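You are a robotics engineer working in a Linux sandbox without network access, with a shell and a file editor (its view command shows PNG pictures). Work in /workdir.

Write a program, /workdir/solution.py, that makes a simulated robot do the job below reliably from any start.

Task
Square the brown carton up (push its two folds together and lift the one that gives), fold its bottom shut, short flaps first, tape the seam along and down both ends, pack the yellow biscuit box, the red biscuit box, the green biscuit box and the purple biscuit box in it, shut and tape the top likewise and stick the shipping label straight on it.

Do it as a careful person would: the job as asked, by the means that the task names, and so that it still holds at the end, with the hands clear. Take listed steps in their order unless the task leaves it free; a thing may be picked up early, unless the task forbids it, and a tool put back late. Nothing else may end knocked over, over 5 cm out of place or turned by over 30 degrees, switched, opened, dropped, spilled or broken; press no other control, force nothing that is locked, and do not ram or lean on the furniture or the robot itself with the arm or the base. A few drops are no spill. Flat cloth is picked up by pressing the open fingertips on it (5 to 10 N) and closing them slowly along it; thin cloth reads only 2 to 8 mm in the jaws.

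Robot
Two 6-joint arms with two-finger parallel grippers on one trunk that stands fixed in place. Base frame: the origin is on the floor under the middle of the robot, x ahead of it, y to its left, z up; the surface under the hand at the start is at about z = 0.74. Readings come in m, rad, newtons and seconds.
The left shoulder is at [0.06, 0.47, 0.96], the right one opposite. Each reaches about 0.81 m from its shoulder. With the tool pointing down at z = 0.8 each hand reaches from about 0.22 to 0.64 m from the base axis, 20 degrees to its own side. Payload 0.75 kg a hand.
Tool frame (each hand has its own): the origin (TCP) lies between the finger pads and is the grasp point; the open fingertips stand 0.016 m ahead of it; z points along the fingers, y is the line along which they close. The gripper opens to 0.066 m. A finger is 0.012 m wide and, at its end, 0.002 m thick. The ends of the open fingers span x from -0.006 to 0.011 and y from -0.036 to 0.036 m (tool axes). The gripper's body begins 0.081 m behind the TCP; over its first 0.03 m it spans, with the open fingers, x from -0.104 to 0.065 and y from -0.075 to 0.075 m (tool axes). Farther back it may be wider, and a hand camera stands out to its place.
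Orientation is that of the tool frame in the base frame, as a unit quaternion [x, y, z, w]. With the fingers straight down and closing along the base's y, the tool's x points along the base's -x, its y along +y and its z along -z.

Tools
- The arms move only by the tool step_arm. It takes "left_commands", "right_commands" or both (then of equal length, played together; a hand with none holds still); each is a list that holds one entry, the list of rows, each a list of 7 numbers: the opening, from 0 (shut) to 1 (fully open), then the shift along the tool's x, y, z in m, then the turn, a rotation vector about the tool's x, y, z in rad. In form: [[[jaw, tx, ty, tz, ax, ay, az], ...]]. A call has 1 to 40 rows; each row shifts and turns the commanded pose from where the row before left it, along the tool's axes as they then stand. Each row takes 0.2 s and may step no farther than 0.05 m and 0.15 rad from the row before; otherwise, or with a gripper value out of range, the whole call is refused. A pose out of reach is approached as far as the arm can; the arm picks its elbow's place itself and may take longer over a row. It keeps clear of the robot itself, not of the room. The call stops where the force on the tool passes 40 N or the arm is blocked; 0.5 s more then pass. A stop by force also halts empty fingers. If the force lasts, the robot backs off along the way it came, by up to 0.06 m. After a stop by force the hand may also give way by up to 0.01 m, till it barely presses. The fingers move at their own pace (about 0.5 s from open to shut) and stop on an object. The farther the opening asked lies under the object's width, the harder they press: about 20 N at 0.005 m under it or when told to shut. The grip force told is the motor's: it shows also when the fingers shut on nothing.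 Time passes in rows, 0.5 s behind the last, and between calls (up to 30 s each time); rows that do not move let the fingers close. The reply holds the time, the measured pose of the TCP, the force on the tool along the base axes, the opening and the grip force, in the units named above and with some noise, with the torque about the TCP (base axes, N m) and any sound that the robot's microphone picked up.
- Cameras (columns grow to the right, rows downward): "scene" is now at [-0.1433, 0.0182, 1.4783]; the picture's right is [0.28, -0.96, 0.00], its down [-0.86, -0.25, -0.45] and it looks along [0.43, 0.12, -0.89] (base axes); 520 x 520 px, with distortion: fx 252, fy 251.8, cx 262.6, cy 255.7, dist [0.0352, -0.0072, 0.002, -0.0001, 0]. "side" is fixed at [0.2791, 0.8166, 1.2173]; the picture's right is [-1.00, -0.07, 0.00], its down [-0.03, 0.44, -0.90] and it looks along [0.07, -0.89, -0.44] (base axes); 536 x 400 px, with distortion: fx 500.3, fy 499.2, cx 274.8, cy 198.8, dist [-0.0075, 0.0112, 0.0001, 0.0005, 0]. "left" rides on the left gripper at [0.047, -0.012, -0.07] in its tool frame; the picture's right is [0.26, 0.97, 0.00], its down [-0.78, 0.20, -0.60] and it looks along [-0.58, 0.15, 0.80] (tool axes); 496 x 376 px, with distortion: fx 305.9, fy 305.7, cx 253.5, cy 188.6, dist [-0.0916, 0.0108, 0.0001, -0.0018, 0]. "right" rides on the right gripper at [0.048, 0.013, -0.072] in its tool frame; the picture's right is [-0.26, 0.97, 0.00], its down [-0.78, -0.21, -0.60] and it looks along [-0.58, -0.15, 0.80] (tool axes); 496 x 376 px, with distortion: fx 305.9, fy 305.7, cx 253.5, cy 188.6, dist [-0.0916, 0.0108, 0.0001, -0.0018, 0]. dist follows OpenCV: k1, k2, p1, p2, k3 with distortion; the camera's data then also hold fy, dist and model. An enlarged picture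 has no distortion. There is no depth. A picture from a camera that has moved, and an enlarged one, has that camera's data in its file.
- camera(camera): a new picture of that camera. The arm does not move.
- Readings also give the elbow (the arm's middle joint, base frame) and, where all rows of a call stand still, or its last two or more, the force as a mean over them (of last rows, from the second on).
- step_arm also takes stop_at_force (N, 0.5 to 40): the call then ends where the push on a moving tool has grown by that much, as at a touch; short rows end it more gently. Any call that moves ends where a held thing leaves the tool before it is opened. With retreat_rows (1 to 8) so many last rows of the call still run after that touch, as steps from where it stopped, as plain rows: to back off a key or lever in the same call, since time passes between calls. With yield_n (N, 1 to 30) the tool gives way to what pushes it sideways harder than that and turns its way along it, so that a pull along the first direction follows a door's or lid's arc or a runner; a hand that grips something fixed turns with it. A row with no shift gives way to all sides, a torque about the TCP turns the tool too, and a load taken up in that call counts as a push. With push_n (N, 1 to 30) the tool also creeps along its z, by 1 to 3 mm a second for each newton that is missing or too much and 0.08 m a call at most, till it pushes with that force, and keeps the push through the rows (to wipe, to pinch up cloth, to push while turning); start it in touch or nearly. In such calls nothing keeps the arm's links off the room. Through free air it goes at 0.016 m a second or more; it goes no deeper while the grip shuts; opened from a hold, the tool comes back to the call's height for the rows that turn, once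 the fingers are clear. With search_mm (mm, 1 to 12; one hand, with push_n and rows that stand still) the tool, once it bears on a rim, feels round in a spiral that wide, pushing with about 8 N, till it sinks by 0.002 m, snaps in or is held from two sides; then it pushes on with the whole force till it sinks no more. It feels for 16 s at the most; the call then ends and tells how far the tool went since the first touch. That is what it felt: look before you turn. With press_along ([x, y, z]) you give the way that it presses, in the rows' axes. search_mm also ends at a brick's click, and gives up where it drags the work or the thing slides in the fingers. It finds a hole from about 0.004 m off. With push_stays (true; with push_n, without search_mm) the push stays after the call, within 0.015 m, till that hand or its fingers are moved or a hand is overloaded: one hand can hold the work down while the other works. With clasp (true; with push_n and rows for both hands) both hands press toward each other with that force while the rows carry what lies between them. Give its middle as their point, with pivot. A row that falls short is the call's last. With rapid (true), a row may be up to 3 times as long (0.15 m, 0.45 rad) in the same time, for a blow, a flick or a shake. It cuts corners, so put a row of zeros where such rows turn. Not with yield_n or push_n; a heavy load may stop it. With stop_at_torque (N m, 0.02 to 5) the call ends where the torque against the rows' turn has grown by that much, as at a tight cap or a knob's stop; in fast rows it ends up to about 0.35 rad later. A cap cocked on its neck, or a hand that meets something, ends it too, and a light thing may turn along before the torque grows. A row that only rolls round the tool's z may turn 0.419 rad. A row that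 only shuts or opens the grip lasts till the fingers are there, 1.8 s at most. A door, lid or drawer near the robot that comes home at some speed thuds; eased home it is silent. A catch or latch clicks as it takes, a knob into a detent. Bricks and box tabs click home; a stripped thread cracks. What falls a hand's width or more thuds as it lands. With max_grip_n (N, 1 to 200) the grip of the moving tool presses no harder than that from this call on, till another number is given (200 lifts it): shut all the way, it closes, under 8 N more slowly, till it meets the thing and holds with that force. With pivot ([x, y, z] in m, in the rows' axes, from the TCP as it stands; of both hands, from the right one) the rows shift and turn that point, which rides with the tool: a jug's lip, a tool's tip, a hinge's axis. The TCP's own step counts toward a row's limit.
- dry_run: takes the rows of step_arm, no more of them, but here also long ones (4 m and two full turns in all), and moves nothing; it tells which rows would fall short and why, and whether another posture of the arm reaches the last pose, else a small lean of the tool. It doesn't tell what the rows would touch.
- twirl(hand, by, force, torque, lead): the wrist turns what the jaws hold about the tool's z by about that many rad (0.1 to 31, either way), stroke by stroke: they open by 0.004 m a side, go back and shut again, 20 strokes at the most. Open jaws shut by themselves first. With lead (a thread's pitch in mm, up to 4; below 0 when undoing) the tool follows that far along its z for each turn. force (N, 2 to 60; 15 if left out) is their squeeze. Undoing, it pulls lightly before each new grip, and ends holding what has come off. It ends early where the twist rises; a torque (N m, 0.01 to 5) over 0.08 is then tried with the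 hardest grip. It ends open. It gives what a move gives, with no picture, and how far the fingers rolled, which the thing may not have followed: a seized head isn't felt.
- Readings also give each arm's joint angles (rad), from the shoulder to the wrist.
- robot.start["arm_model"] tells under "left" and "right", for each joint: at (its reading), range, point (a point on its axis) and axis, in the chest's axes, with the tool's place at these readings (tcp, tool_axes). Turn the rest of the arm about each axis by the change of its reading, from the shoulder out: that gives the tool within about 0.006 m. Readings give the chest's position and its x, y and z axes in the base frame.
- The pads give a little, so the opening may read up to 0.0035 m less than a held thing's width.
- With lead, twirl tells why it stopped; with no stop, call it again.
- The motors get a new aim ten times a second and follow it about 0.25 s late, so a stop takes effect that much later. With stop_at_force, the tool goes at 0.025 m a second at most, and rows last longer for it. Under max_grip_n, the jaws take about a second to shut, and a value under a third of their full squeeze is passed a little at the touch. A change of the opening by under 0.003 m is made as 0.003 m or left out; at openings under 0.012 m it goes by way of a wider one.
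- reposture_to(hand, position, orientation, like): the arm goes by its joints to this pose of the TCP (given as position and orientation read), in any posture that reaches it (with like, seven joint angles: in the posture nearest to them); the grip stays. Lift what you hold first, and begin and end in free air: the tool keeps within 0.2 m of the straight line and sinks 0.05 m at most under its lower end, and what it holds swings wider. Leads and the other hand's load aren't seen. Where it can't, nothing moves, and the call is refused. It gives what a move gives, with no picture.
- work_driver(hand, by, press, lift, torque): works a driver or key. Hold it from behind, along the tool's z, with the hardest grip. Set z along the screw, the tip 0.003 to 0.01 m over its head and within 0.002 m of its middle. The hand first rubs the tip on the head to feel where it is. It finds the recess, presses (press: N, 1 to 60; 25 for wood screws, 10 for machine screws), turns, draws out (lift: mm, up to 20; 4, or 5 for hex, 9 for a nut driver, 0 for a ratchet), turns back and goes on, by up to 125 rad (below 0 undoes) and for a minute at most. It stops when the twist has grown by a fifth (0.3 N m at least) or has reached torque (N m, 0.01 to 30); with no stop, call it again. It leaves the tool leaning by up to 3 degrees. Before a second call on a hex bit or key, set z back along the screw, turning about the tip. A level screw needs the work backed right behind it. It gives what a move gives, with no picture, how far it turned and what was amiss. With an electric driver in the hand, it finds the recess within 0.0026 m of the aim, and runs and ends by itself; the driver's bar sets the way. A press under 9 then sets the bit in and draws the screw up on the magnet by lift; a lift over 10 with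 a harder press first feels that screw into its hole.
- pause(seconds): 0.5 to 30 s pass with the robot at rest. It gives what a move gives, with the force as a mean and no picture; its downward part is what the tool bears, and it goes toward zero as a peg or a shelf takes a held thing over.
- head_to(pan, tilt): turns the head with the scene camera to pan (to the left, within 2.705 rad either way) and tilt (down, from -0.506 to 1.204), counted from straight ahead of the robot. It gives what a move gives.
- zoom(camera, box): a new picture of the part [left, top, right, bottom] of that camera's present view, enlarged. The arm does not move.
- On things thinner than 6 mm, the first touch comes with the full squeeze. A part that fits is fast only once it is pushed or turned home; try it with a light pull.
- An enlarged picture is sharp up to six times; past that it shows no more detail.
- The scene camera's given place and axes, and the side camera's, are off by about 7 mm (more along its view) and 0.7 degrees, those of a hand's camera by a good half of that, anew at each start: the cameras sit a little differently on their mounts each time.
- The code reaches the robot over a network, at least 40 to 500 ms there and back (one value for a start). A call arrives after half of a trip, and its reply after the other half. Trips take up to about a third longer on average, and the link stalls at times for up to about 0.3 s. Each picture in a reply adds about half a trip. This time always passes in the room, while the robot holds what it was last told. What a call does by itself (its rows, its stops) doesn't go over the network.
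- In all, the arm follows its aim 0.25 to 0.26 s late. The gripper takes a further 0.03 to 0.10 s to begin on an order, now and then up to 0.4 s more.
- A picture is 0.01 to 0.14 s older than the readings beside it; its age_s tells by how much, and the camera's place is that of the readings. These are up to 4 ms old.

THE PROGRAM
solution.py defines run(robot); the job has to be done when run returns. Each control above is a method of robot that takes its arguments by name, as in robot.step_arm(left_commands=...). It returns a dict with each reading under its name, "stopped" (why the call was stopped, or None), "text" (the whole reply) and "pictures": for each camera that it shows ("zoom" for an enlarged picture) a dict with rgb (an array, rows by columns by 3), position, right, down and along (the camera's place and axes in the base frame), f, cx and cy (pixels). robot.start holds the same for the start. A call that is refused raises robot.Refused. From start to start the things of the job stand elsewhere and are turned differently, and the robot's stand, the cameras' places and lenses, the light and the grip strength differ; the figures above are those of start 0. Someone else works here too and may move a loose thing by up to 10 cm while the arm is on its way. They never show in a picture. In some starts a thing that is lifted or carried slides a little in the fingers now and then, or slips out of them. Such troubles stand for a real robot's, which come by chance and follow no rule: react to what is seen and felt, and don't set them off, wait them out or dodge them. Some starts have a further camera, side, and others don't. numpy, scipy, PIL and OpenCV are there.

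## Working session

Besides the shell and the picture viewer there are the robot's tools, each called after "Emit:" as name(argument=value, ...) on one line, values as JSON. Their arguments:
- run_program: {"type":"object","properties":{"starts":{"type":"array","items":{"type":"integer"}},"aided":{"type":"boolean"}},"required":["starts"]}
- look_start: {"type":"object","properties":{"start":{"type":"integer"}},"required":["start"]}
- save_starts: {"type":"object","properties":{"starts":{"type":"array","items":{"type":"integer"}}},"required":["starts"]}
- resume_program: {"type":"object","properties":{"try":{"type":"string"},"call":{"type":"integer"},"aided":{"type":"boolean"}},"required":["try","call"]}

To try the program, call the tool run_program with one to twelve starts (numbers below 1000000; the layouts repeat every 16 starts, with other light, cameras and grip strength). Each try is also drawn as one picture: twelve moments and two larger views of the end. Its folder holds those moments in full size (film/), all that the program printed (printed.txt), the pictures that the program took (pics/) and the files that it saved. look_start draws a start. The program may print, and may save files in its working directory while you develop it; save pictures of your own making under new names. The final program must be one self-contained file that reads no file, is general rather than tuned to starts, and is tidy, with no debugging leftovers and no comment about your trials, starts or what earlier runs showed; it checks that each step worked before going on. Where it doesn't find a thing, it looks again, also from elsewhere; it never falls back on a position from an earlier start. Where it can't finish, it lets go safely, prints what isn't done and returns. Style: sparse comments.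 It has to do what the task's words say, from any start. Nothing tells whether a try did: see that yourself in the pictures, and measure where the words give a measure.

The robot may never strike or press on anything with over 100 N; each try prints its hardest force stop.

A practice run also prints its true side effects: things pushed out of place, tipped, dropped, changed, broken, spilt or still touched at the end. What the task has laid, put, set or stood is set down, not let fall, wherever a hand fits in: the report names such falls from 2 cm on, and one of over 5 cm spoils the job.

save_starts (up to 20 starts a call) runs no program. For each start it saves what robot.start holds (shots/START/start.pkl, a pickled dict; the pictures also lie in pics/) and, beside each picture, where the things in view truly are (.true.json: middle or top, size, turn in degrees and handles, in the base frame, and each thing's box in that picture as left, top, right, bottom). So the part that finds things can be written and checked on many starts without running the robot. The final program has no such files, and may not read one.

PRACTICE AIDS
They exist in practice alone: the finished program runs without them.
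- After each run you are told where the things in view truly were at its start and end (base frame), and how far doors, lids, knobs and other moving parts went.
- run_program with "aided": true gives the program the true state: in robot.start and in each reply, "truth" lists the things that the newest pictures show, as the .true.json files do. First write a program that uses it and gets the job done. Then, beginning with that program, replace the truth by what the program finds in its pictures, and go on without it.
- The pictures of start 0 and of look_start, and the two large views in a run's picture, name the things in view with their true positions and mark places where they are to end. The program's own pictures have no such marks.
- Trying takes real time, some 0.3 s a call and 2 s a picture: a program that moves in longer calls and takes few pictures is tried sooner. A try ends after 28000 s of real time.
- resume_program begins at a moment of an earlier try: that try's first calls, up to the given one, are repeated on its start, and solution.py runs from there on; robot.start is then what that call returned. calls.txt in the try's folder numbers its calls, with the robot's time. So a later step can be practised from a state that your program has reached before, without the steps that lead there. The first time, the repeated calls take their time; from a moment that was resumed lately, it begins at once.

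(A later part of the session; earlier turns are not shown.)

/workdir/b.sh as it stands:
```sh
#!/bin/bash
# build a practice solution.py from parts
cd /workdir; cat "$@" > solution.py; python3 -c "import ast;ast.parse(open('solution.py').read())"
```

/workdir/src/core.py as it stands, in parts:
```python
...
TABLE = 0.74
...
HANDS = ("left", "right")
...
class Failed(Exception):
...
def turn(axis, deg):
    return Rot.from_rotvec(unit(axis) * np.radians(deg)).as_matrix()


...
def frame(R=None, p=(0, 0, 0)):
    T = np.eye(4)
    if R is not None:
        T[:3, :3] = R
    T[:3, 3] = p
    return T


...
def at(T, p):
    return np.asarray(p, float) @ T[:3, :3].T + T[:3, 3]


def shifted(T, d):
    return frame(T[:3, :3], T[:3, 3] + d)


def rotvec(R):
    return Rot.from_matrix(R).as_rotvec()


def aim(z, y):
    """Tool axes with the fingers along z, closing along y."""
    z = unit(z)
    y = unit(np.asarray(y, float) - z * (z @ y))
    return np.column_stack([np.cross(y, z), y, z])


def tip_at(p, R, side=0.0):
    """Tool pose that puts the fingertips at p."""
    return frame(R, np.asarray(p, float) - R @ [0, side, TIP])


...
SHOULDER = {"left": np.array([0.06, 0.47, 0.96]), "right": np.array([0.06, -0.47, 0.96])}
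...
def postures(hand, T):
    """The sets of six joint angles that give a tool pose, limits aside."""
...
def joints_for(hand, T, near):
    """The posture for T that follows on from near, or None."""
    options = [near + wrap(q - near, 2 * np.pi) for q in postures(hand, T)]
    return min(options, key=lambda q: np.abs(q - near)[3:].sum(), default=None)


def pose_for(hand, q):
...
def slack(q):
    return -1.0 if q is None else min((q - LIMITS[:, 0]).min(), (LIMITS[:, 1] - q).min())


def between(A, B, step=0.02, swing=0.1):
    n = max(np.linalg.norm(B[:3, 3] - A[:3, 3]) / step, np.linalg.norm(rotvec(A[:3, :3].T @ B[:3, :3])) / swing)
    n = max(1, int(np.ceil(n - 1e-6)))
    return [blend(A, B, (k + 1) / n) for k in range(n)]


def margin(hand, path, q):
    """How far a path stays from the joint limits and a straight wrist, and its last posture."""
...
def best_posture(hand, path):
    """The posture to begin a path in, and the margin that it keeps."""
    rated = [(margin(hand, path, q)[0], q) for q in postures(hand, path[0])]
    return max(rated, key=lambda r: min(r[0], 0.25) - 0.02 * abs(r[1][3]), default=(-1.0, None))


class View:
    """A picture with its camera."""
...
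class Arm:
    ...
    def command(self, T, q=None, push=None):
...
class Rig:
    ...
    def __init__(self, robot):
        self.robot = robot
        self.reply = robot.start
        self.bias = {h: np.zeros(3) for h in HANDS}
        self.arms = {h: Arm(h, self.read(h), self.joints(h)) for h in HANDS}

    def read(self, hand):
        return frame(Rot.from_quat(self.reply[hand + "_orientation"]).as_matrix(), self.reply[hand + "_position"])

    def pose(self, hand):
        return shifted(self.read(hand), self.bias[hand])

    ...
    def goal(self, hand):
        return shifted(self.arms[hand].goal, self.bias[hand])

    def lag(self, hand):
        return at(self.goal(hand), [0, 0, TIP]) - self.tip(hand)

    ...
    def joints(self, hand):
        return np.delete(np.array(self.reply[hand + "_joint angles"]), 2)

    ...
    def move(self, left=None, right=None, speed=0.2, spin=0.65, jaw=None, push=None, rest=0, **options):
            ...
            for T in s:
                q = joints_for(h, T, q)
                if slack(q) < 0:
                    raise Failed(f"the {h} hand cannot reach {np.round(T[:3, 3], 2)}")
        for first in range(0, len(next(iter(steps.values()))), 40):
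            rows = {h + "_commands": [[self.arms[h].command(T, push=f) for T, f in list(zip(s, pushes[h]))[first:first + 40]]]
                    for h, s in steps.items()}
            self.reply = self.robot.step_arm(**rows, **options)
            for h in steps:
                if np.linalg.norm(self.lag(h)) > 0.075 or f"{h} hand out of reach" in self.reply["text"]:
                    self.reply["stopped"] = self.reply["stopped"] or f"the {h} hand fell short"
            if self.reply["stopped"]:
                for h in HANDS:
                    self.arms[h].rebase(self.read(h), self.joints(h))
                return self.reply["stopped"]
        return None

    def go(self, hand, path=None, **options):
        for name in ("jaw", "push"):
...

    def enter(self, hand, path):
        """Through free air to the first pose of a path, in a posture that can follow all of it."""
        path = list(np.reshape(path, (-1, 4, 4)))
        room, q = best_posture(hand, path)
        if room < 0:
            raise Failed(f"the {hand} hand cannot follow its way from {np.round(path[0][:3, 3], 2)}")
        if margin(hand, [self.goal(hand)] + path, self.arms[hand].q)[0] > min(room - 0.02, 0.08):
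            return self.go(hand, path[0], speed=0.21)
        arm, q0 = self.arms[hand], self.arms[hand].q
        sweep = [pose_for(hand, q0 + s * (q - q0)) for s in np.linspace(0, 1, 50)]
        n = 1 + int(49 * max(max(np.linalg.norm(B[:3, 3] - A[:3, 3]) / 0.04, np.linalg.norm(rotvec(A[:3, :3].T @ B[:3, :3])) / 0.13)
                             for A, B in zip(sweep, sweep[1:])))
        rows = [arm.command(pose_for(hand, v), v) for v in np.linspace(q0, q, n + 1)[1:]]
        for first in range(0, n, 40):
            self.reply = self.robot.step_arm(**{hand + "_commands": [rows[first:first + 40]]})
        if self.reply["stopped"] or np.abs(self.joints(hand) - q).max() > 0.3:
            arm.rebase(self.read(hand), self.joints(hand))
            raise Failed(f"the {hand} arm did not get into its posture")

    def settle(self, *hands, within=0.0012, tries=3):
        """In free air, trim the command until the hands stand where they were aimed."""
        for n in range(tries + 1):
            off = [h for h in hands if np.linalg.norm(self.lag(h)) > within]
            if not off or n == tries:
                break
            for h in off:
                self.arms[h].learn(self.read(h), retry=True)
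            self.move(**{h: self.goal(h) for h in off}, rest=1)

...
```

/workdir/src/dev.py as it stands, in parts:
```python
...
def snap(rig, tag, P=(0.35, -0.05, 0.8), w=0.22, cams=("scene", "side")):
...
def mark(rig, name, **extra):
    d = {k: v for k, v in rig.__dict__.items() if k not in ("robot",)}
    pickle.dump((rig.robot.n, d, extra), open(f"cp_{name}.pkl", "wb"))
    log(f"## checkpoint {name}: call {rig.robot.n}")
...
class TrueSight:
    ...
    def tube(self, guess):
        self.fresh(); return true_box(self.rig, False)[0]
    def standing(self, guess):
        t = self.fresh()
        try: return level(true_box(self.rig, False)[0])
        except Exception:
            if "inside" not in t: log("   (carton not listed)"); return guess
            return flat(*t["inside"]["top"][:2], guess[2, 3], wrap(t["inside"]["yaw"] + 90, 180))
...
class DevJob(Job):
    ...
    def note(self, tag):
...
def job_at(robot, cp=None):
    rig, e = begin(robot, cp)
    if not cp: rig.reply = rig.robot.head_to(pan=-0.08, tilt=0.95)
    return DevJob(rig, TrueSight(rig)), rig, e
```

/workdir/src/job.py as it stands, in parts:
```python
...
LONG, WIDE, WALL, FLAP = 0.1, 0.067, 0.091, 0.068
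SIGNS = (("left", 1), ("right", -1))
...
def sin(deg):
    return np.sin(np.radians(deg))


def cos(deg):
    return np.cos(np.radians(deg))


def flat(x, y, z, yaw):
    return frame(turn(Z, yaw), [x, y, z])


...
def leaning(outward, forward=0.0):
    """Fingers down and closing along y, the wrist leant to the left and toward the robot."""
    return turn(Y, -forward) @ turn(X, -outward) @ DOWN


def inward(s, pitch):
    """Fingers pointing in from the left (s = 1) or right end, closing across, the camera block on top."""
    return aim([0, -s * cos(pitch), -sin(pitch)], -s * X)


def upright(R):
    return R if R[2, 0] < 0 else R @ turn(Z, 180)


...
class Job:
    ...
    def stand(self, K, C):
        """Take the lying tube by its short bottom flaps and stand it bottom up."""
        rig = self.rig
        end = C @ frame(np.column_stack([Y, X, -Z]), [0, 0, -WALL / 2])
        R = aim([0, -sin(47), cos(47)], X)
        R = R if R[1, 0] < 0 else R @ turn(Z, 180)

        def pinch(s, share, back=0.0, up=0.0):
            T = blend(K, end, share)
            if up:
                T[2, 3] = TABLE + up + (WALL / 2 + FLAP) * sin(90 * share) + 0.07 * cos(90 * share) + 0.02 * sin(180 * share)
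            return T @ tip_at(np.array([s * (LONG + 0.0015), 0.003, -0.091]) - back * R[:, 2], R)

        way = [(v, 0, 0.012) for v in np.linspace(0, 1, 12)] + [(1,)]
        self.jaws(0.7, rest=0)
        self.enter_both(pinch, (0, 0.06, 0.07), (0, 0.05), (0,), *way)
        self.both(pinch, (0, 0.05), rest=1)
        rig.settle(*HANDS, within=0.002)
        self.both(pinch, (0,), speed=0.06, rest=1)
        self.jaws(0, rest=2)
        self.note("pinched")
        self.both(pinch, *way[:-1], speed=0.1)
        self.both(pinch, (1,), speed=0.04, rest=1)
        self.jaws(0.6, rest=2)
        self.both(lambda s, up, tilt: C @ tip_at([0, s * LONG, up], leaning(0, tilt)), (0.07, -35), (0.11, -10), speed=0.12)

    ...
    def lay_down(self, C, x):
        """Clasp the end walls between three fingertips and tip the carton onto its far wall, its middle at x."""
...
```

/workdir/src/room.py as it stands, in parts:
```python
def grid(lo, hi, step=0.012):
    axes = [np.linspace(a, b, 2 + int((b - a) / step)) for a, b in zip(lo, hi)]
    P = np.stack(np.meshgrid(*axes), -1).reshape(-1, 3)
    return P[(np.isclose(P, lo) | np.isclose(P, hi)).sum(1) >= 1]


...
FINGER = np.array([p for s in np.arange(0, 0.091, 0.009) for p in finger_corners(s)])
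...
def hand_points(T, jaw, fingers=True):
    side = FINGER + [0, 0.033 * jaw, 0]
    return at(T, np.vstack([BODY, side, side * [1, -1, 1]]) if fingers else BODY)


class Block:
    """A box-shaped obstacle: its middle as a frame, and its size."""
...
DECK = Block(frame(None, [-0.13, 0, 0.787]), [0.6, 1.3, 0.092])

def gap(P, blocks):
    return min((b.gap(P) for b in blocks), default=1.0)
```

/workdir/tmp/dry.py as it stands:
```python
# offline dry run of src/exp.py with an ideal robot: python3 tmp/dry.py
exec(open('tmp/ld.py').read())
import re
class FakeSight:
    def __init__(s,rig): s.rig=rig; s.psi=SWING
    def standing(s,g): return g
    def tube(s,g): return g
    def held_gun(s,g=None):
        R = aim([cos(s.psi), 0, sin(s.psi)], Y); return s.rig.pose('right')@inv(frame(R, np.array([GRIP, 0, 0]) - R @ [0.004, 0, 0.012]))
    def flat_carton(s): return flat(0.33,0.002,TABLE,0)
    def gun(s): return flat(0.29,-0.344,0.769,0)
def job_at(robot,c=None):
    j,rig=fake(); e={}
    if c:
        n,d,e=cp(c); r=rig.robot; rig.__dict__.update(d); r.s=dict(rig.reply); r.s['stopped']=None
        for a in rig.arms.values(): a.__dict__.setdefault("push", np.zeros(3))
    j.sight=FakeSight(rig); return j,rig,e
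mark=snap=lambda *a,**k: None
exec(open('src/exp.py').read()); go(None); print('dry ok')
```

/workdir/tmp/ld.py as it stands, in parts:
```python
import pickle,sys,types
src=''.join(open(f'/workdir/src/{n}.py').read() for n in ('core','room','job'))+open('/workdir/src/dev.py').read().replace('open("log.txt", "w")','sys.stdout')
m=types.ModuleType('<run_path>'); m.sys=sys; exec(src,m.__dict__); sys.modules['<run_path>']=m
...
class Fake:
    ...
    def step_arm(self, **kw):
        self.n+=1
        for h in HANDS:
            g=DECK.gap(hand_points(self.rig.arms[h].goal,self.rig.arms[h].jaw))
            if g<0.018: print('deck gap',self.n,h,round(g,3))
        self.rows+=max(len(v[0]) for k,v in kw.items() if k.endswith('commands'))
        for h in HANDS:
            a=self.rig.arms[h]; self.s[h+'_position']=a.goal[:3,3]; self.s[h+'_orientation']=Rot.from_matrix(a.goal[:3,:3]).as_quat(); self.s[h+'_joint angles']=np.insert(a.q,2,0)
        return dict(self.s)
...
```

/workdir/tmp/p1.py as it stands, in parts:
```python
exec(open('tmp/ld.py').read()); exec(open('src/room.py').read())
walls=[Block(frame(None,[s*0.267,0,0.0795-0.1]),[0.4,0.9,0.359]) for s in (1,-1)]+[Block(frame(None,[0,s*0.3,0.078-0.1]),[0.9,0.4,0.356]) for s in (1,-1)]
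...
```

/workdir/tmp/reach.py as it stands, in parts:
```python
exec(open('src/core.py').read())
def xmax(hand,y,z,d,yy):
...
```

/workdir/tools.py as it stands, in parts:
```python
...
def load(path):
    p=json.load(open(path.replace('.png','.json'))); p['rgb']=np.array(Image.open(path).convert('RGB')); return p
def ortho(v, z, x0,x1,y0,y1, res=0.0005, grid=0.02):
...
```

Emit:
resume_program(try="063_start3", call=215, aided=true)

```text
start 3: the program ran to its end; ended at 359 s after 3 calls; force stops 1, the hardest at 40 N; side effects: none; picture: runs/067_start3/film.png
truly, at the start (base frame, m): brown carton middle [0.33, 0.002, 0.742], turned -90.0 degrees; yellow biscuit box middle [0.529, 0.051, 0.756], turned -179.0 degrees; brown carton inside top [0.29, 0.002, 0.811], turned -90.0 degrees; red biscuit box middle [0.515, -0.021, 0.756], turned -1.0 degrees; green biscuit box middle [0.515, -0.105, 0.756], turned 1.0 degrees; purple biscuit box middle [0.541, -0.204, 0.756], turned 139.0 degrees; shipping label middle [0.433, 0.2, 0.815], turned -90.0 degrees; brown carton back wall middle [0.33, -0.132, 0.75], turned to 178.0 degrees (shut 90.0, open 0.0); brown carton right wall middle [0.33, -0.165, 0.744], turned to 2.0 degrees (shut 90.0, open 0.0); brown carton back bottom flap middle [0.25, -0.132, 0.75], turned to 0.0 degrees (shut 90.0, open 0.0); brown carton back top flap middle [0.41, -0.132, 0.75], turned to 0.0 degrees (shut 90.0, open 0.0); brown carton right bottom flap middle [0.254, -0.165, 0.744], turned to -0.0 degrees (shut 90.0, open 0.0); brown carton right top flap middle [0.406, -0.165, 0.744], turned to -0.0 degrees (shut 90.0, open 0.0); brown carton left bottom flap middle [0.254, 0.035, 0.748], turned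 to 0.0 degrees (shut 90.0, open 0.0); brown carton front bottom flap middle [0.25, 0.002, 0.742], turned to 0.0 degrees (shut 90.0, open 0.0); red tape gun middle [0.383, -0.327, 0.769], turned 0.0 degrees
truly, at the end (base frame, m): brown carton middle [0.253, -0.003, 0.854], turned -87.0 degrees; yellow biscuit box middle [0.529, 0.051, 0.756], turned -179.0 degrees; brown carton inside top [0.322, 0.001, 0.894], turned -87.0 degrees; red biscuit box middle [0.515, -0.021, 0.756], turned -1.0 degrees; green biscuit box middle [0.515, -0.105, 0.756], turned 1.0 degrees; purple biscuit box middle [0.541, -0.204, 0.756], turned 139.0 degrees; shipping label middle [0.433, 0.2, 0.815], turned -90.0 degrees; brown carton left bottom flap middle [0.317, 0.066, 0.896], turned to 90.0 degrees (shut 90.0, open 0.0); brown carton left wall middle [0.316, 0.1, 0.854], turned to 87.9 degrees (shut 90.0, open 0.0); red tape gun middle [0.406, -0.335, 0.769], turned -2.0 degrees; brown carton front bottom flap middle [0.287, -0.001, 0.899], turned to 90.4 degrees (shut 90.0, open 0.0); brown carton back bottom flap middle [0.357, -0.002, 0.9], turned to 89.8 degrees (shut 90.0, open 0.0); brown carton right top flap middle [0.328, -0.103, 0.778], turned to -0.0 degrees (shut 90.0, open 0.0); brown carton back wall middle [0.392, 0.0, 0.854], turned to 92.1 degrees (shut 90.0, open 0.0); brown carton right wall middle [0.328, -0.103, 0.854], turned to 87.9 degrees (shut 90.0, open 0.0); brown carton front top flap middle [0.253, -0.003, 0.774], turned to 0.9 degrees (shut 90.0, open 0.0)
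truly, parts that move: brown carton back wall turns from 90 (shut) to 0 (open) degrees: 178 at the start, 92.1 to 178 on the way, 92.1 at the end; brown carton right wall turns from 90 (shut) to 0 (open) degrees: 2 at the start, 2 to 87.9 on the way, 87.9 at the end; brown carton back bottom flap turns from 90 (shut) to 0 (open) degrees: 0 at the start, 0 to 89.8 on the way, 89.8 at the end; brown carton back top flap turns from 90 (shut) to 0 (open) degrees: 0 at the start, 0 to 0 on the way, 0 at the end; brown carton right bottom flap turns from 90 (shut) to 0 (open) degrees: -0 at the start, -0 to 90 on the way, 90 at the end; brown carton right top flap turns from 90 (shut) to 0 (open) degrees: -0 at the start, -0 to -0 on the way, -0 at the end; brown carton left bottom flap turns from 90 (shut) to 0 (open) degrees: 0 at the start, 0 to 90 on the way, 90 at the end; brown carton front bottom flap turns from 90 (shut) to 0 (open) degrees: 0 at the start, 0 to 90.4 on the way, 90.4 at the end
```

```bash
cd /workdir && ./L 2 500 's*.png'
```

```text
runs/067_start3
 !! call 218 step_arm stopped: stopped in row 15 (right hand): the force on the tool passed its limit at 40 N (the readings are from after the stop); the commanded pose is now the measured one 
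 ?? call 218 ['stops so far: 1, the hardest at 40 N']
FAILED Failed('the right arm did not get into its posture') [('go', 859), ('lay_down', 694), ('enter_both', 443), ('enter', 316)]
```

View /workdir/tmp/m.png

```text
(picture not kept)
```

```bash
cd /workdir && python3 - <<'E'
s=open('src/core.py').read()
i=s.index('    def enter(self, hand, path):'); k=s.index('    def settle(self')
s=s[:i]+'''    def enter(self, hand, path):
        """Through free air to the first pose of a path, in a posture that can follow all of it."""
        path = list(np.reshape(path, (-1, 4, 4)))
        arm = self.arms[hand]
        rated = [(margin(hand, path, q)[0], q) for q in postures(hand, path[0])]
        rated = sorted((r for r in rated if r[0] > 0), key=lambda r: 0.03 * np.abs(r[1] - arm.q).max() - min(r[0], 0.15))
        if not rated:
            raise Failed(f"the {hand} hand cannot follow its way from {np.round(path[0][:3, 3], 2)}")
        end = joints_for(hand, shifted(path[0], -self.bias[hand]), rated[0][1])
        other = "left" if hand == "right" else "right"
        way = free_way(hand, arm.q, end, arm.jaw, [*self.room.values(), *hand_blocks(self.pose(other))])
        rows = [arm.command(pose_for(hand, q), q) for q in way]
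        for first in range(0, len(rows), 40):
            self.reply = self.robot.step_arm(**{hand + "_commands": [rows[first:first + 40]]})
            if self.halted([hand]) or first + 40 >= len(rows) and np.abs(self.joints(hand) - end).max() > 0.3:
                self.rebase()
                raise Failed(f"the {hand} arm did not get to {np.round(path[0][:3, 3], 2)}")

    def halted(self, hands):
        """Why the last call did not end as planned, or None."""
        short = [h for h in hands if f"{h} hand out of reach" in self.reply["text"]]
        return self.reply["stopped"] or (f"the {short[0]} hand fell short" if short else None)

    def rebase(self):
        for h in HANDS:
            self.arms[h].rebase(self.read(h), self.joints(h))

'''+s[k:]
i=s.index('            for h in steps:\n                if np.linalg.norm(self.lag(h)) > 0.075'); k=s.index('        return None\n\n    def go(')
s=s[:i]+'''            why = self.halted(steps)
            if why or max(np.linalg.norm(self.lag(h)) for h in steps) > 0.075:
                self.rebase()
                return why or "a hand was held back"
'''+s[k:]
s=s.replace('''        self.bias = {h: np.zeros(3) for h in HANDS}
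''','''        self.bias = {h: np.zeros(3) for h in HANDS}
        self.room = {"deck": DECK}
''')
open('src/core.py','w').write(s)
s=open('src/room.py').read()
i=s.index('def gap(P, blocks)')
s=s[:i]+'''def hand_blocks(T):
    return [Block(T @ frame(None, p), size) for p, size in (([0, 0, -0.03], [0.04, 0.09, 0.092]),
                                                             ([-0.025, 0, -0.105], [0.18, 0.15, 0.066]),
                                                             ([0, 0, -0.2], [0.08, 0.08, 0.14]))]


def gap(P, blocks):
    middle = P.mean(0)
    reach = np.linalg.norm(P - middle, axis=1).max() + 0.06
    near = [b.gap(P) for b in blocks if b.gap(middle[None]) < reach]
    return min([0.06, P[:, 2].min() - TABLE] + near)


def sweep(hand, a, b):
    """Postures from a to b, each within one row of the last."""
    poses = [pose_for(hand, q) for q in np.linspace(a, b, 13)]
    n = 1 + int(12 * max(max(np.linalg.norm(B[:3, 3] - A[:3, 3]) / 0.038, np.linalg.norm(rotvec(A[:3, :3].T @ B[:3, :3])) / 0.125)
                         for A, B in zip(poses, poses[1:])))
    return list(np.linspace(a, b, n + 1)[1:])


def free_way(hand, start, end, jaw, blocks, spare=0.03):
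    """Postures from start to end that keep the hand clear of the blocks, as far as its two ends allow."""
    def clearance(q):
        return gap(hand_points(pose_for(hand, q), jaw), blocks)

    def exits(q):
        T = pose_for(hand, q)
        out = np.sign(SHOULDER[hand][1]) * Y
        ways = [[q]]
        for d in (0.07 * Z, -0.07 * T[:3, 2], 0.14 * Z, 0.1 * Z + 0.12 * out, 0.22 * Z + 0.1 * out):
            way = [q]
            for P in between(T, shifted(T, d), 0.035):
                way.append(joints_for(hand, P, way[-1]))
                if slack(way[-1]) < 0.02 or np.abs(way[-1] - way[-2]).max() > 0.5:
                    break
            else:
                ways.append(way)
        aloft = postures(hand, frame(aim(-Z, Y), [0.27, 0.33 * out[1], 1.05]))[0][:3]
        ways += [w + sweep(hand, w[-1], np.r_[aloft, w[-1][3:]]) for w in ways[:4]]
        return [(w, min(map(clearance, w))) for w in ways]

    enough = min(spare, clearance(start) - 0.002, clearance(end) - 0.002)
    pairs = sorted(((a, b) for a in exits(start) for b in exits(end)), key=lambda p: len(p[0][0]) + len(p[1][0]))
    best = (-1.0, None)
    for (a, gap_a), (b, gap_b) in pairs:
        if min(gap_a, gap_b) > best[0]:
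            middle = sweep(hand, a[-1], b[-1])
            gaps = [clearance(q) for q in middle]
            inner = min(gaps[3:-3], default=spare) - spare + enough
            best = max(best, (min(gap_a, gap_b, inner, *gaps), a[1:] + middle + b[-2::-1]), key=lambda r: r[0])
            if best[0] >= enough:
                break
    return best[1]
'''
open('src/room.py','w').write(s)
s=open('src/dev.py').read()
s=s.replace('''    return DevJob(rig, TrueSight(rig)), rig, e''','''    rig.room.update(start3_room())
    return DevJob(rig, TrueSight(rig)), rig, e
def start3_room():
    return {"feeder": Block(flat(0.459, 0.2, 0.7775, 0), [0.145, 0.118, 0.075]), "gun": Block(flat(0.385, -0.327, 0.769, 0), [0.307, 0.125, 0.058])}''')
open('src/dev.py','w').write(s)
s=open('tmp/dry.py').read()
s=s.replace("    j.sight=FakeSight(rig)","    rig.room.update(start3_room()); j.sight=FakeSight(rig)")
open('tmp/dry.py','w').write(s)
E
cat > src/exp.py <<'E'
def go(robot):
    j, rig, e = job_at(robot, "063_start3/cp_slid.pkl"); C = e["C"]; G = e["G"]
    rig.room["carton"] = Block(shifted(C, -0.078 * Z), [0.14, 0.206, 0.162])
    K = j.lay_down(C, 0.335); j.note("lying"); K = j.sight.tube(K); mark(rig, "lying", K=K, G=G)
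    rig.room["carton"] = Block(K @ frame(None, [0, 0, 0.034]), [0.206, 0.14, 0.162])
    snap(rig, "over", P=(0.31, -0.03, 0.85), w=0.25)
    E = flat(0.31, -0.01, TABLE + WALL + 0.003, 0)
    j.stand(K @ frame(turn(Y, 180)), E); j.note("stood"); E = j.sight.standing(E); mark(rig, "up", C=E, G=G)
    snap(rig, "up", P=(0.31, -0.03, 0.85), w=0.25)
E
time python3 tmp/dry.py && ./b.sh src/core.py src/room.py src/job.py src/dev.py src/exp.py
```

```text
deck gap 15 left 0.002
deck gap 15 right 0.002
deck gap 16 left 0.002
deck gap 16 right 0.002
dry ok
real	0m3.973s
user	0m3.955s
sys	0m0.112s
```

```bash
cd /workdir && python3 - <<'E'
s=open('src/job.py').read()
s=s.replace("T[2, 3] = TABLE + up + (WALL / 2 + FLAP) * sin(90 * share) + 0.07","T[2, 3] = TABLE + up + (end[2, 3] - TABLE) * sin(90 * share) + 0.07")
s=s.replace('"""Take the lying tube by its short bottom flaps and stand it bottom up."""','"""Take the lying carton by the short flaps at its near end and stand it with that end up."""')
open('src/job.py','w').write(s)
s=open('tmp/ld.py').read()
s=s.replace("print('deck gap',self.n,h,round(g,3))","print('deck gap',self.n,h,round(g,3),self.rig.arms[h].goal[:3,3],self.rig.arms[h].goal[:3,2],self.rig.arms[h].goal[:3,0])")
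open('tmp/ld.py','w').write(s)
E
python3 tmp/dry.py
```

```text
deck gap 15 left 0.002 [0.228 0.094 0.825] [ 0.681  0.038 -0.731] [-0.73  -0.041 -0.682]
deck gap 15 right 0.002 [ 0.239 -0.109  0.825] [ 0.681  0.038 -0.731] [-0.73  -0.041 -0.682]
deck gap 16 left 0.002 [0.228 0.094 0.825] [ 0.681  0.038 -0.731] [-0.73  -0.041 -0.682]
deck gap 16 right 0.002 [ 0.239 -0.109  0.825] [ 0.681  0.038 -0.731] [-0.73  -0.041 -0.682]
dry ok
```

```bash
cd /workdir && sed -i 's/R = aim(\[0, -sin(47), cos(47)\], X)/R = aim([0, -sin(49), cos(49)], X)/; s/np.array(\[s \* (LONG + 0.0015), 0.003, -0.091\])/np.array([s * (LONG + 0.0015), 0.011, -0.092])/' src/job.py && python3 tmp/dry.py && ./b.sh src/core.py src/room.py src/job.py src/dev.py src/exp.py
```

```text
deck gap 15 left 0.014 [0.227 0.094 0.834] [ 0.655  0.037 -0.755] [-0.754 -0.042 -0.656]
deck gap 15 right 0.014 [ 0.238 -0.109  0.834] [ 0.655  0.037 -0.755] [-0.754 -0.042 -0.656]
deck gap 16 left 0.014 [0.227 0.094 0.834] [ 0.655  0.037 -0.755] [-0.754 -0.042 -0.656]
deck gap 16 right 0.014 [ 0.238 -0.109  0.834] [ 0.655  0.037 -0.755] [-0.754 -0.042 -0.656]
dry ok
```

Emit:
resume_program(try="063_start3", call=215, aided=true)

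```text
start 3: the program ran to its end; ended at 362 s after 3 calls; force stops 0; side effects: none; picture: runs/068_start3/film.png
truly, at the start (base frame, m): brown carton middle [0.33, 0.002, 0.742], turned -90.0 degrees; yellow biscuit box middle [0.529, 0.051, 0.756], turned -179.0 degrees; brown carton inside top [0.29, 0.002, 0.811], turned -90.0 degrees; red biscuit box middle [0.515, -0.021, 0.756], turned -1.0 degrees; green biscuit box middle [0.515, -0.105, 0.756], turned 1.0 degrees; purple biscuit box middle [0.541, -0.204, 0.756], turned 139.0 degrees; shipping label middle [0.433, 0.2, 0.815], turned -90.0 degrees; brown carton back wall middle [0.33, -0.132, 0.75], turned to 178.0 degrees (shut 90.0, open 0.0); brown carton right wall middle [0.33, -0.165, 0.744], turned to 2.0 degrees (shut 90.0, open 0.0); brown carton back bottom flap middle [0.25, -0.132, 0.75], turned to 0.0 degrees (shut 90.0, open 0.0); brown carton back top flap middle [0.41, -0.132, 0.75], turned to 0.0 degrees (shut 90.0, open 0.0); brown carton right bottom flap middle [0.254, -0.165, 0.744], turned to -0.0 degrees (shut 90.0, open 0.0); brown carton right top flap middle [0.406, -0.165, 0.744], turned to -0.0 degrees (shut 90.0, open 0.0); brown carton left bottom flap middle [0.254, 0.035, 0.748], turned to 0.0 degrees (shut 90.0, open 0.0); brown carton front bottom flap middle [0.25, 0.002, 0.742], turned to 0.0 degrees (shut 90.0, open 0.0); red tape gun middle [0.383, -0.327, 0.769], turned 0.0 degrees
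truly, at the end (base frame, m): brown carton middle [0.253, -0.003, 0.854], turned -87.0 degrees; yellow biscuit box middle [0.529, 0.051, 0.756], turned -179.0 degrees; brown carton inside top [0.322, 0.001, 0.894], turned -87.0 degrees; red biscuit box middle [0.515, -0.021, 0.756], turned -1.0 degrees; green biscuit box middle [0.515, -0.105, 0.756], turned 1.0 degrees; purple biscuit box middle [0.541, -0.204, 0.756], turned 139.0 degrees; shipping label middle [0.433, 0.2, 0.815], turned -90.0 degrees; brown carton left bottom flap middle [0.317, 0.066, 0.896], turned to 90.0 degrees (shut 90.0, open 0.0); brown carton left wall middle [0.316, 0.1, 0.854], turned to 87.9 degrees (shut 90.0, open 0.0); red tape gun middle [0.399, -0.334, 0.769], turned -1.0 degrees; brown carton front bottom flap middle [0.287, -0.001, 0.899], turned to 90.4 degrees (shut 90.0, open 0.0); brown carton back bottom flap middle [0.357, -0.002, 0.9], turned to 89.8 degrees (shut 90.0, open 0.0); brown carton back wall middle [0.392, 0.0, 0.854], turned to 92.1 degrees (shut 90.0, open 0.0); brown carton front top flap middle [0.253, -0.003, 0.774], turned to 0.9 degrees (shut 90.0, open 0.0); brown carton right bottom flap middle [0.327, -0.069, 0.896], turned to 90.0 degrees (shut 90.0, open 0.0); brown carton right wall middle [0.328, -0.103, 0.854], turned to 87.9 degrees (shut 90.0, open 0.0)
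truly, parts that move: brown carton back wall turns from 90 (shut) to 0 (open) degrees: 178 at the start, 92.1 to 178 on the way, 92.1 at the end; brown carton right wall turns from 90 (shut) to 0 (open) degrees: 2 at the start, 2 to 87.9 on the way, 87.9 at the end; brown carton back bottom flap turns from 90 (shut) to 0 (open) degrees: 0 at the start, 0 to 89.8 on the way, 89.8 at the end; brown carton back top flap turns from 90 (shut) to 0 (open) degrees: 0 at the start, 0 to 0 on the way, 0 at the end; brown carton right bottom flap turns from 90 (shut) to 0 (open) degrees: -0 at the start, -0 to 90 on the way, 90 at the end; brown carton right top flap turns from 90 (shut) to 0 (open) degrees: -0 at the start, -0 to -0 on the way, -0 at the end; brown carton left bottom flap turns from 90 (shut) to 0 (open) degrees: 0 at the start, 0 to 90 on the way, 90 at the end; brown carton front bottom flap turns from 90 (shut) to 0 (open) degrees: 0 at the start, 0 to 90.4 on the way, 90.4 at the end
```

```bash
cd /workdir && ./L 4 450 's*.png'
```

```text
runs/068_start3
 ?? call 218 ["right hand out of reach, approached as far as the arm can: row 18 (row 18: the arm can't take that pose from this posture; short by 0.012 m and 0.07 rad)"]
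FAILED Failed('the right arm did not get to [ 0.29 -0.15 0.92]') [('go', 921), ('lay_down', 752), ('enter_both', 501), ('enter', 313)]
```

View /workdir/tmp/m.png

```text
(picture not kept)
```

```bash
cd /workdir && python3 - <<'E'
s=open('src/room.py').read()
i=s.index('def sweep('); k=s.index('def free_way(')
s=s[:i]+'''def sweep(hand, a, b):
    """Postures from a to b, each within one row of the last; only the wrist's pitch moves while it is straight."""
    stops = [a, b]
    if a[4] * b[4] < 0:
        middle = a + (b - a) * np.clip(a[4] / (a[4] - b[4]), 0.3, 0.7)
        stops[1:1] = [np.r_[middle[:4], 0.3 * np.sign(q[4]), middle[5]] for q in (a, b)]
    way = []
    for a, b in zip(stops, stops[1:]):
        poses = [pose_for(hand, q) for q in np.linspace(a, b, 9)]
        n = 8 * max(max(np.linalg.norm(B[:3, 3] - A[:3, 3]) / 0.038, np.linalg.norm(rotvec(A[:3, :3].T @ B[:3, :3])) / 0.125)
                    for A, B in zip(poses, poses[1:]))
        way += list(np.linspace(a, b, 2 + int(max(n, np.abs(b - a).max() / 0.18)))[1:])
    return way


'''+s[k:]
open('src/room.py','w').write(s)
s=open('src/core.py').read()
i=s.index('        way = free_way(hand, arm.q, end'); k=s.index('    def halted(')
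s=s[:i]+'''        for _ in range(3):
            way = free_way(hand, arm.q, end, arm.jaw, [*self.room.values(), *hand_blocks(self.pose(other))])
            for first in range(0, len(way), 40):
                rows = [arm.command(pose_for(hand, q), q) for q in way[first:first + 40]]
                self.reply = self.robot.step_arm(**{hand + "_commands": [rows]})
                if self.halted([hand]) or np.abs(self.joints(hand) - arm.q).max() > 0.4:
                    break
            else:
                return
            self.rebase(*(HANDS if self.reply["stopped"] else [hand]))
        raise Failed(f"the {hand} arm did not get to {np.round(path[0][:3, 3], 2)}")

'''+s[k:]
s=s.replace('''    def rebase(self):
        for h in HANDS:
            self.arms[h].rebase(self.read(h), self.joints(h))
''','''    def rebase(self, *hands):
        """Make the measured poses the commanded ones, here as on the robot."""
        for h in hands:
            self.arms[h].rebase(self.read(h), self.joints(h))
''').replace("                self.rebase()\n","                self.rebase(*(HANDS if self.reply[\"stopped\"] else steps))\n")
open('src/core.py','w').write(s)
E
python3 tmp/dry.py | tail -1 && ./b.sh src/core.py src/room.py src/job.py src/dev.py src/exp.py
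```

```text
dry ok
```

Emit:
resume_program(try="063_start3", call=215, aided=true)

```text
start 3: the program ran to its end; ended at 383 s after 21 calls; force stops 0; side effects: none; picture: runs/069_start3/film.png
truly, at the start (base frame, m): brown carton middle [0.33, 0.002, 0.742], turned -90.0 degrees; yellow biscuit box middle [0.529, 0.051, 0.756], turned -179.0 degrees; brown carton inside top [0.29, 0.002, 0.811], turned -90.0 degrees; red biscuit box middle [0.515, -0.021, 0.756], turned -1.0 degrees; green biscuit box middle [0.515, -0.105, 0.756], turned 1.0 degrees; purple biscuit box middle [0.541, -0.204, 0.756], turned 139.0 degrees; shipping label middle [0.433, 0.2, 0.815], turned -90.0 degrees; brown carton back wall middle [0.33, -0.132, 0.75], turned to 178.0 degrees (shut 90.0, open 0.0); brown carton right wall middle [0.33, -0.165, 0.744], turned to 2.0 degrees (shut 90.0, open 0.0); brown carton back bottom flap middle [0.25, -0.132, 0.75], turned to 0.0 degrees (shut 90.0, open 0.0); brown carton back top flap middle [0.41, -0.132, 0.75], turned to 0.0 degrees (shut 90.0, open 0.0); brown carton right bottom flap middle [0.254, -0.165, 0.744], turned to -0.0 degrees (shut 90.0, open 0.0); brown carton right top flap middle [0.406, -0.165, 0.744], turned to -0.0 degrees (shut 90.0, open 0.0); brown carton left bottom flap middle [0.254, 0.035, 0.748], turned to 0.0 degrees (shut 90.0, open 0.0); brown carton front bottom flap middle [0.25, 0.002, 0.742], turned to 0.0 degrees (shut 90.0, open 0.0); red tape gun middle [0.383, -0.327, 0.769], turned 0.0 degrees
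truly, at the end (base frame, m): brown carton middle [0.33, 0.0, 0.88], turned -86.0 degrees; yellow biscuit box middle [0.529, 0.051, 0.756], turned -179.0 degrees; red biscuit box middle [0.515, -0.021, 0.756], turned -1.0 degrees; green biscuit box middle [0.515, -0.105, 0.756], turned 1.0 degrees; purple biscuit box middle [0.541, -0.204, 0.756], turned 139.0 degrees; shipping label middle [0.433, 0.2, 0.815], turned -90.0 degrees; brown carton right wall middle [0.337, -0.104, 0.811], turned to 87.9 degrees (shut 90.0, open 0.0); brown carton left wall middle [0.323, 0.1, 0.811], turned to 87.9 degrees (shut 90.0, open 0.0); brown carton right bottom flap middle [0.376, -0.066, 0.81], turned to 90.0 degrees (shut 90.0, open 0.0); brown carton right top flap middle [0.261, -0.109, 0.811], turned to -0.0 degrees (shut 90.0, open 0.0); brown carton left top flap middle [0.247, 0.094, 0.811], turned to -0.0 degrees (shut 90.0, open 0.0); brown carton front bottom flap middle [0.375, 0.004, 0.846], turned to 90.3 degrees (shut 90.0, open 0.0); brown carton front top flap middle [0.25, -0.005, 0.881], turned to -1.3 degrees (shut 90.0, open 0.0); label feeder middle [0.471, 0.2, 0.777], turned -90.0 degrees; brown carton back bottom flap middle [0.376, -0.001, 0.776], turned to 89.8 degrees (shut 90.0, open 0.0); red tape gun middle [0.399, -0.334, 0.769], turned -1.0 degrees
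truly, parts that move: brown carton back wall turns from 90 (shut) to 0 (open) degrees: 178 at the start, 92.1 to 178 on the way, 92.2 at the end; brown carton right wall turns from 90 (shut) to 0 (open) degrees: 2 at the start, 2 to 87.9 on the way, 87.9 at the end; brown carton back bottom flap turns from 90 (shut) to 0 (open) degrees: 0 at the start, 0 to 89.8 on the way, 89.8 at the end; brown carton back top flap turns from 90 (shut) to 0 (open) degrees: 0 at the start, 0 to 0 on the way, 0 at the end; brown carton right bottom flap turns from 90 (shut) to 0 (open) degrees: -0 at the start, -0 to 90 on the way, 90 at the end; brown carton right top flap turns from 90 (shut) to 0 (open) degrees: -0 at the start, -0 to -0 on the way, -0 at the end; brown carton left bottom flap turns from 90 (shut) to 0 (open) degrees: 0 at the start, 0 to 90 on the way, 90 at the end; brown carton front bottom flap turns from 90 (shut) to 0 (open) degrees: 0 at the start, 0 to 90.4 on the way, 90.3 at the end
```

```bash
cd /workdir && ./L 4 450 's*.png'
```

```text
runs/069_start3
222 clasped: lag [ 1 2 -1] [ 4 -3 -1] o 0.0 55.8 box [ 0.326 -0.003 0.854] yaw 4 bb=90 fb=90 lb=90 rb=90 ft=-2 
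224 roll 0.40: lag [3 2 1] [ 8 -1 2] o 0.0 55.8 box [ 0.327 -0.003 0.884] yaw 4 z[-0.56 -0.03 -0.83] bb=90 fb=90 lb=90 rb=90 ft=-1 
226 roll 0.70: lag [3 1 1] [12 -2 4] o 0.0 55.8 box [ 0.329 -0.001 0.865] yaw 4 z[-0.88 -0.04 -0.48] bb=90 fb=90 lb=90 rb=90 ft=-1 
228 roll 1.00: lag [0 0 0] [12 -4 0] o 0.0 56.2 box [0.334 0.001 0.816] yaw 3 z[-1. -0.05 -0. ] bb=90 fb=90 lb=90 rb=90 ft=-1 
231 lying: lag [1 0 1] [ 4 -1 1] o 0.0 55.8 box [ 0.33 -0.002 0.811] yaw 4 z[-1. -0.07 0. ] bb=90 fb=90 lb=90 rb=90 ft=-1 
## checkpoint lying: call 233
FAILED Failed('the left hand cannot follow its way from [ 0.2 -0.11 0.81]') [('go', 937), ('stand', 593), ('enter_both', 513), ('enter', 304)]
```

View /workdir/tmp/m.png

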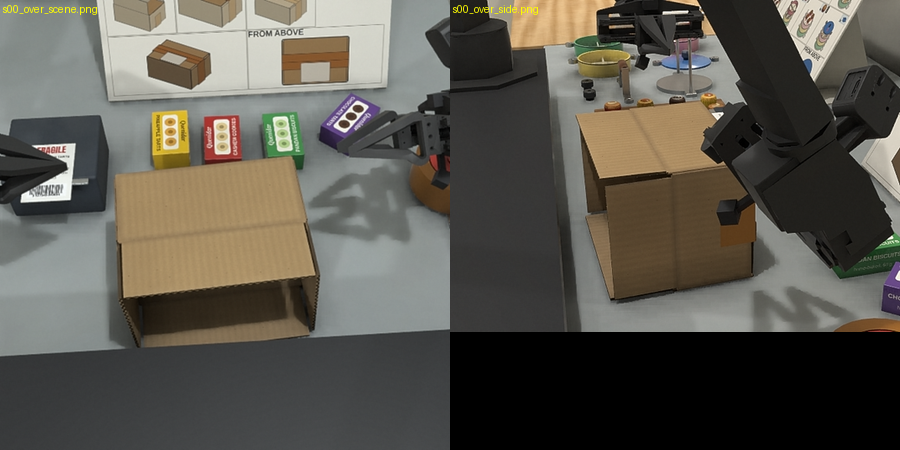

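```bash
cd /workdir && cat > tmp/pk.py <<'E'
exec(open('tmp/ld.py').read())
from scipy.optimize import minimize
H=0.834
def shell(fl,fs):
    B=[]
    for s in (1,-1):
        B.append(Block(frame(None,[s*(WIDE+.0015),0,H-WALL/2]),[.003,.206,WALL]))
        B.append(Block(frame(None,[0,s*(LONG+.0015),H-WALL/2]),[.14,.003,WALL]))
        B.append(Block(frame(turn(Y,s*fl[s<0]),[s*WIDE,0,H])@frame(None,[s*.0015,0,FLAP/2]),[.003,.2,FLAP]))
        B.append(Block(frame(turn(X,-s*fs),[0,s*LONG,H-.0035])@frame(None,[0,s*.0015,FLAP/2]),[.128,.003,FLAP]))
    return B
def pts(B): 
    return np.vstack([at(b.T,grid(-b.half,b.half,0.01)) for b in B])
HB=[Block(frame(None,(np.array(a)+b)/2),np.array(b)-a) for a,b in (((-0.018, -0.075, -0.101), (0.018, 0.075, -0.076)),((0.035, -0.027, -0.097), (0.063, 0.027, -0.072)),((-0.112, -0.025, -0.134), (-0.03, 0.025, -0.091)),((-0.035, -0.03, -0.23), (0.035, 0.03, -0.101)))]
def inside_gap(P,fl,fs):
    # signed clearance of points to the funnel
    g=[]
    z=P[:,2]-H
    for u,half,ang,z0 in ((P[:,0],WIDE,fl[0],0),(-P[:,0],WIDE,fl[1],0),(np.abs(P[:,1]),LONG,fs,-.0035)):
        u=u-half; zz=z-z0
        along=u*sin(ang)+zz*cos(ang); nrm=-u*cos(ang)+zz*sin(ang)
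        d=np.where(zz<=0,-u,np.where(along<0,np.hypot(u,zz),nrm))
        eu,ez=u-FLAP*sin(ang),zz-FLAP*cos(ang)
        d=np.where(along>FLAP,np.where((ez>0)|(nrm>0),np.hypot(eu,ez) if True else 0,ez),d)
        d=np.where((ez>0)&(eu>0),ez,d)
        d=np.where((d<0)&(ez<0),np.maximum(d,ez),d)
        g.append(d.min())
    return min(g)
BODY2=np.vstack([at(b.T,grid(-b.half,b.half,0.005)) for b in HB])
def hp(T,jaw):
    side=FINGER+[0,0.033*jaw,0]; return at(T,np.vstack([BODY2,side,side*[1,-1,1]]))
def best(y,fl,fs,fall,amax=30):
    def f(v):
        x,a,b,w=v; x/=1000
        pen=max(0,abs(x)-0.04)*5+max(0,abs(a)-amax)*.001+max(0,abs(b)-25)*.001+max(0,abs(w)-15)*.001
        R=turn(Z,w)@turn(X,b)@leaning(0,a)
        T=tip_at([x,y,0.746+0.022*cos(b)+fall],R)
        return -inside_gap(hp(T,0.86),fl,fs)+pen
    r=min((minimize(f,v0,method='Nelder-Mead',options=dict(xatol=.2,fatol=1e-4,initial_simplex=np.array(v0)+np.vstack([np.zeros(4),5*np.eye(4)]))) for v0 in ([20,12,20*(y>0),0],[35,22,15*(y>0),0])),key=lambda r:r.fun)
    return f"{-1000*r.fun:5.1f} {r.x.round().astype(int)}"
for fl,fs in (((0,0),0),((22,22),0),((22,22),22),((35,35),0),((35,35),30),((45,45),40)):
    print(fl,fs,'|',*[best(y,fl,fs,0.014)+' |' for y in (0,0.04,0.066)])
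E
python3 tmp/pk.py
```

```text
(0, 0) 0 |   6.1 [40 22  0  0] |   2.1 [38 23 10  2] |  -4.1 [35 26 22  3] |
(22, 22) 0 |  18.1 [40 21  1  0] |  12.5 [40 25 12 15] |   4.1 [29 25 23 10] |
(22, 22) 22 |  18.1 [40 21  1  0] |  15.4 [40 23  8  5] |   6.5 [33 26 20 14] |
(35, 35) 0 |  23.9 [39 17  0  0] |  16.1 [36 21 16  7] |   7.7 [39 29 25 15] |
(35, 35) 30 |  23.9 [39 17  0  0] |  21.0 [38 19  8  5] |   7.7 [31 25 25 15] |
(45, 45) 40 |  27.1 [31 12  0  0] |  22.6 [29 13  9  6] |   7.5 [22 19 25 15] |
```

```bash
cd /workdir && python3 - <<'E'
s=open('tmp/pk.py').read()
i=s.index('for fl,fs in')
open('tmp/pk.py','w').write(s[:i])
E
cat > tmp/t2.py <<'E'
exec(open('tmp/pk.py').read())
for fl,fs in (((0,0),0),((40,0),0),((30,15),0),((25,25),0),((30,30),0)):
    print(fl,fs,'|',*[best(y,fl,fs,0.014)+' |' for y in (0,0.052)])
room=start3_room()
for cx in (0.31,0.335):
  C=flat(cx,-0.01,0.834,0)
  for side in (1,-1):
    for pitch in (31.5,42,50):
      out=[]
      for hand,s in SIGNS:
        def pinch(angle,back=0):
            R=upright(inward(s,pitch)); T=C@frame(turn(Y,-side*s*angle),[side*s*WIDE,0,0])
            return T@tip_at(np.array([side*s*0.0015,s*0.08,0.05])-back*R[:,2],R)
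        for far in (-45,-60,-70):
            path=[pinch(0,.05)]+[pinch(a) for a in np.linspace(0,far,7)]
            out.append(f"{best_posture(hand,path)[0]:.2f}/{1000*min(gap(hand_points(T,0),[DECK,*room.values()]) for T in path):.0f}")
        out.append('|')
      print(cx,side,pitch,*out)
E
python3 tmp/t2.py
```

```text
(0, 0) 0 |   6.1 [40 22  0  0] |   0.3 [40 26 14  9] |
(40, 0) 0 |  19.3 [40 13  3  0] |  11.5 [40 19 21  6] |
(30, 15) 0 |  20.6 [40 18  0  0] |  10.8 [38 23 19  9] |
(25, 25) 0 |  19.6 [40 20  0  0] |  11.0 [40 27 19 10] |
(30, 30) 0 |  21.7 [40 19  0  0] |  12.4 [40 26 19 12] |
0.31 1 31.5 0.46/23 0.32/-6 0.23/-23 | 0.45/5 0.40/-24 0.42/-39 |
0.31 1 42 0.42/34 0.25/2 0.13/-16 | 0.16/16 0.17/-16 0.17/-37 |
0.31 1 50 0.37/42 0.16/7 0.02/-11 | -0.95/24 -0.65/-11 -0.76/-34 |
0.31 -1 31.5 0.44/5 0.39/-24 0.44/-39 | 0.48/60 0.35/60 0.26/45 |
0.31 -1 42 0.14/16 0.14/-16 0.14/-37 | 0.44/60 0.28/60 0.17/56 |
0.31 -1 50 -0.37/24 -0.73/-11 -0.92/-34 | 0.40/60 0.20/60 0.07/59 |
0.335 1 31.5 0.40/23 0.26/-6 0.16/-22 | 0.45/5 0.40/-19 0.44/-33 |
0.335 1 42 0.34/34 0.16/2 0.03/-9 | 0.19/16 0.19/-16 0.19/-32 |
0.335 1 50 0.28/42 0.04/8 -1.00/-2 | -0.43/24 -0.85/-11 -0.58/-31 |
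0.335 -1 31.5 0.45/5 0.39/-19 0.44/-33 | 0.42/60 0.28/60 0.19/45 |
0.335 -1 42 0.16/16 0.16/-16 0.16/-32 | 0.37/60 0.19/60 0.07/56 |
0.335 -1 50 -0.86/24 -0.66/-11 -0.88/-31 | 0.32/60 0.09/60 -0.08/59 |
```

```bash
cd /workdir && cat tools.py | head -40; ls shots | wc -l; ls shots | sort -n | tr '\n' ' '; ls shots/3/pics; python3 - <<'E'
import json
d=json.load(open('/workdir/shots/3/pics/000_scene.true.json'))
for t in d['things']: print(t['name'], t.get('size'), end='; ')
E
```

```text
import sys, json, glob, pickle
sys.path.insert(0,'/workdir/src')
from core import *
from PIL import Image, ImageDraw
np.set_printoptions(precision=4, suppress=True, linewidth=200)
def load(path):
    p=json.load(open(path.replace('.png','.json'))); p['rgb']=np.array(Image.open(path).convert('RGB')); return p
def ortho(v, z, x0,x1,y0,y1, res=0.0005, grid=0.02):
    xs=np.arange(x1,x0,-res); ys=np.arange(y1,y0,-res)
    P=np.stack([*np.meshgrid(xs,ys,indexing='ij'),np.full((len(xs),len(ys)),z)],-1)
    uv=v.project(P).astype(np.float32)
    im=Image.fromarray(cv2.remap(v.rgb,uv[...,0],uv[...,1],cv2.INTER_CUBIC)); d=ImageDraw.Draw(im)
    if grid:
        for x in np.arange(np.ceil(x0/grid)*grid,x1,grid):
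            d.text((0,(x1-x)/res-5),f'{x:.2f}',fill=(255,255,0))
            for y in np.arange(np.ceil(y0/grid)*grid,y1,grid):
                u,w=(y1-y)/res,(x1-x)/res; d.line([u-3,w,u+3,w],fill=(0,255,255)); d.line([u,w-3,u,w+3],fill=(0,255,255))
        for y in np.arange(np.ceil(y0/grid)*grid,y1,grid): d.text(((y1-y)/res-12,0),f'{y:.2f}',fill=(255,255,0))
    return im
20
0 1 2 3 4 5 6 7 8 9 10 11 12 13 14 15 16 19 20 35 000_left.json
000_left.png
000_left.true.json
000_right.json
000_right.png
000_right.true.json
000_scene.json
000_scene.png
000_scene.true.json
000_side.json
000_side.png
000_side.true.json
brown carton [0.2, 0.091, 0.004]; yellow biscuit box [0.08, 0.05, 0.033]; brown carton inside [0.188, 0.123]; red biscuit box [0.08, 0.05, 0.033]; green biscuit box [0.08, 0.05, 0.033]; purple biscuit box [0.08, 0.05, 0.033]; shipping label [0.06, 0.09, 0.0]; brown carton back wall None; brown carton right wall None; brown carton back bottom flap None; brown carton back top flap None; brown carton right bottom flap None; brown carton right top flap None; brown carton left bottom flap None; brown carton front bottom flap None; red tape gun [0.307, 0.125, 0.058]; 
```

```bash
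cd /workdir && cat > tmp/t3.py <<'E'
from tools import *
ims=[]
for s in range(16):
    v=View(load(f'shots/{s}/pics/000_scene.png'))
    im=ortho(v,0.745,0.12,0.82,-0.55,0.5,res=0.0022,grid=0.1); ImageDraw.Draw(im).text((30,12),str(s),fill=(255,0,0)); ims.append(np.array(im))
Image.fromarray(np.vstack([np.hstack(ims[i:i+4]) for i in range(0,16,4)])).save('tmp/m.png')
E
python3 tmp/t3.py 2>&1 | tail -3 || true; PYTHONPATH=. python3 tmp/t3.py
```

```text
Traceback (most recent call last):
  File "/workdir/tmp/t3.py", line 1, in <module>
    from tools import *
  File "/workdir/tools.py", line 3, in <module>
    from core import *
  File "/workdir/src/core.py", line 1, in <module>
    import cv2
ModuleNotFoundError: No module named 'cv2'
```

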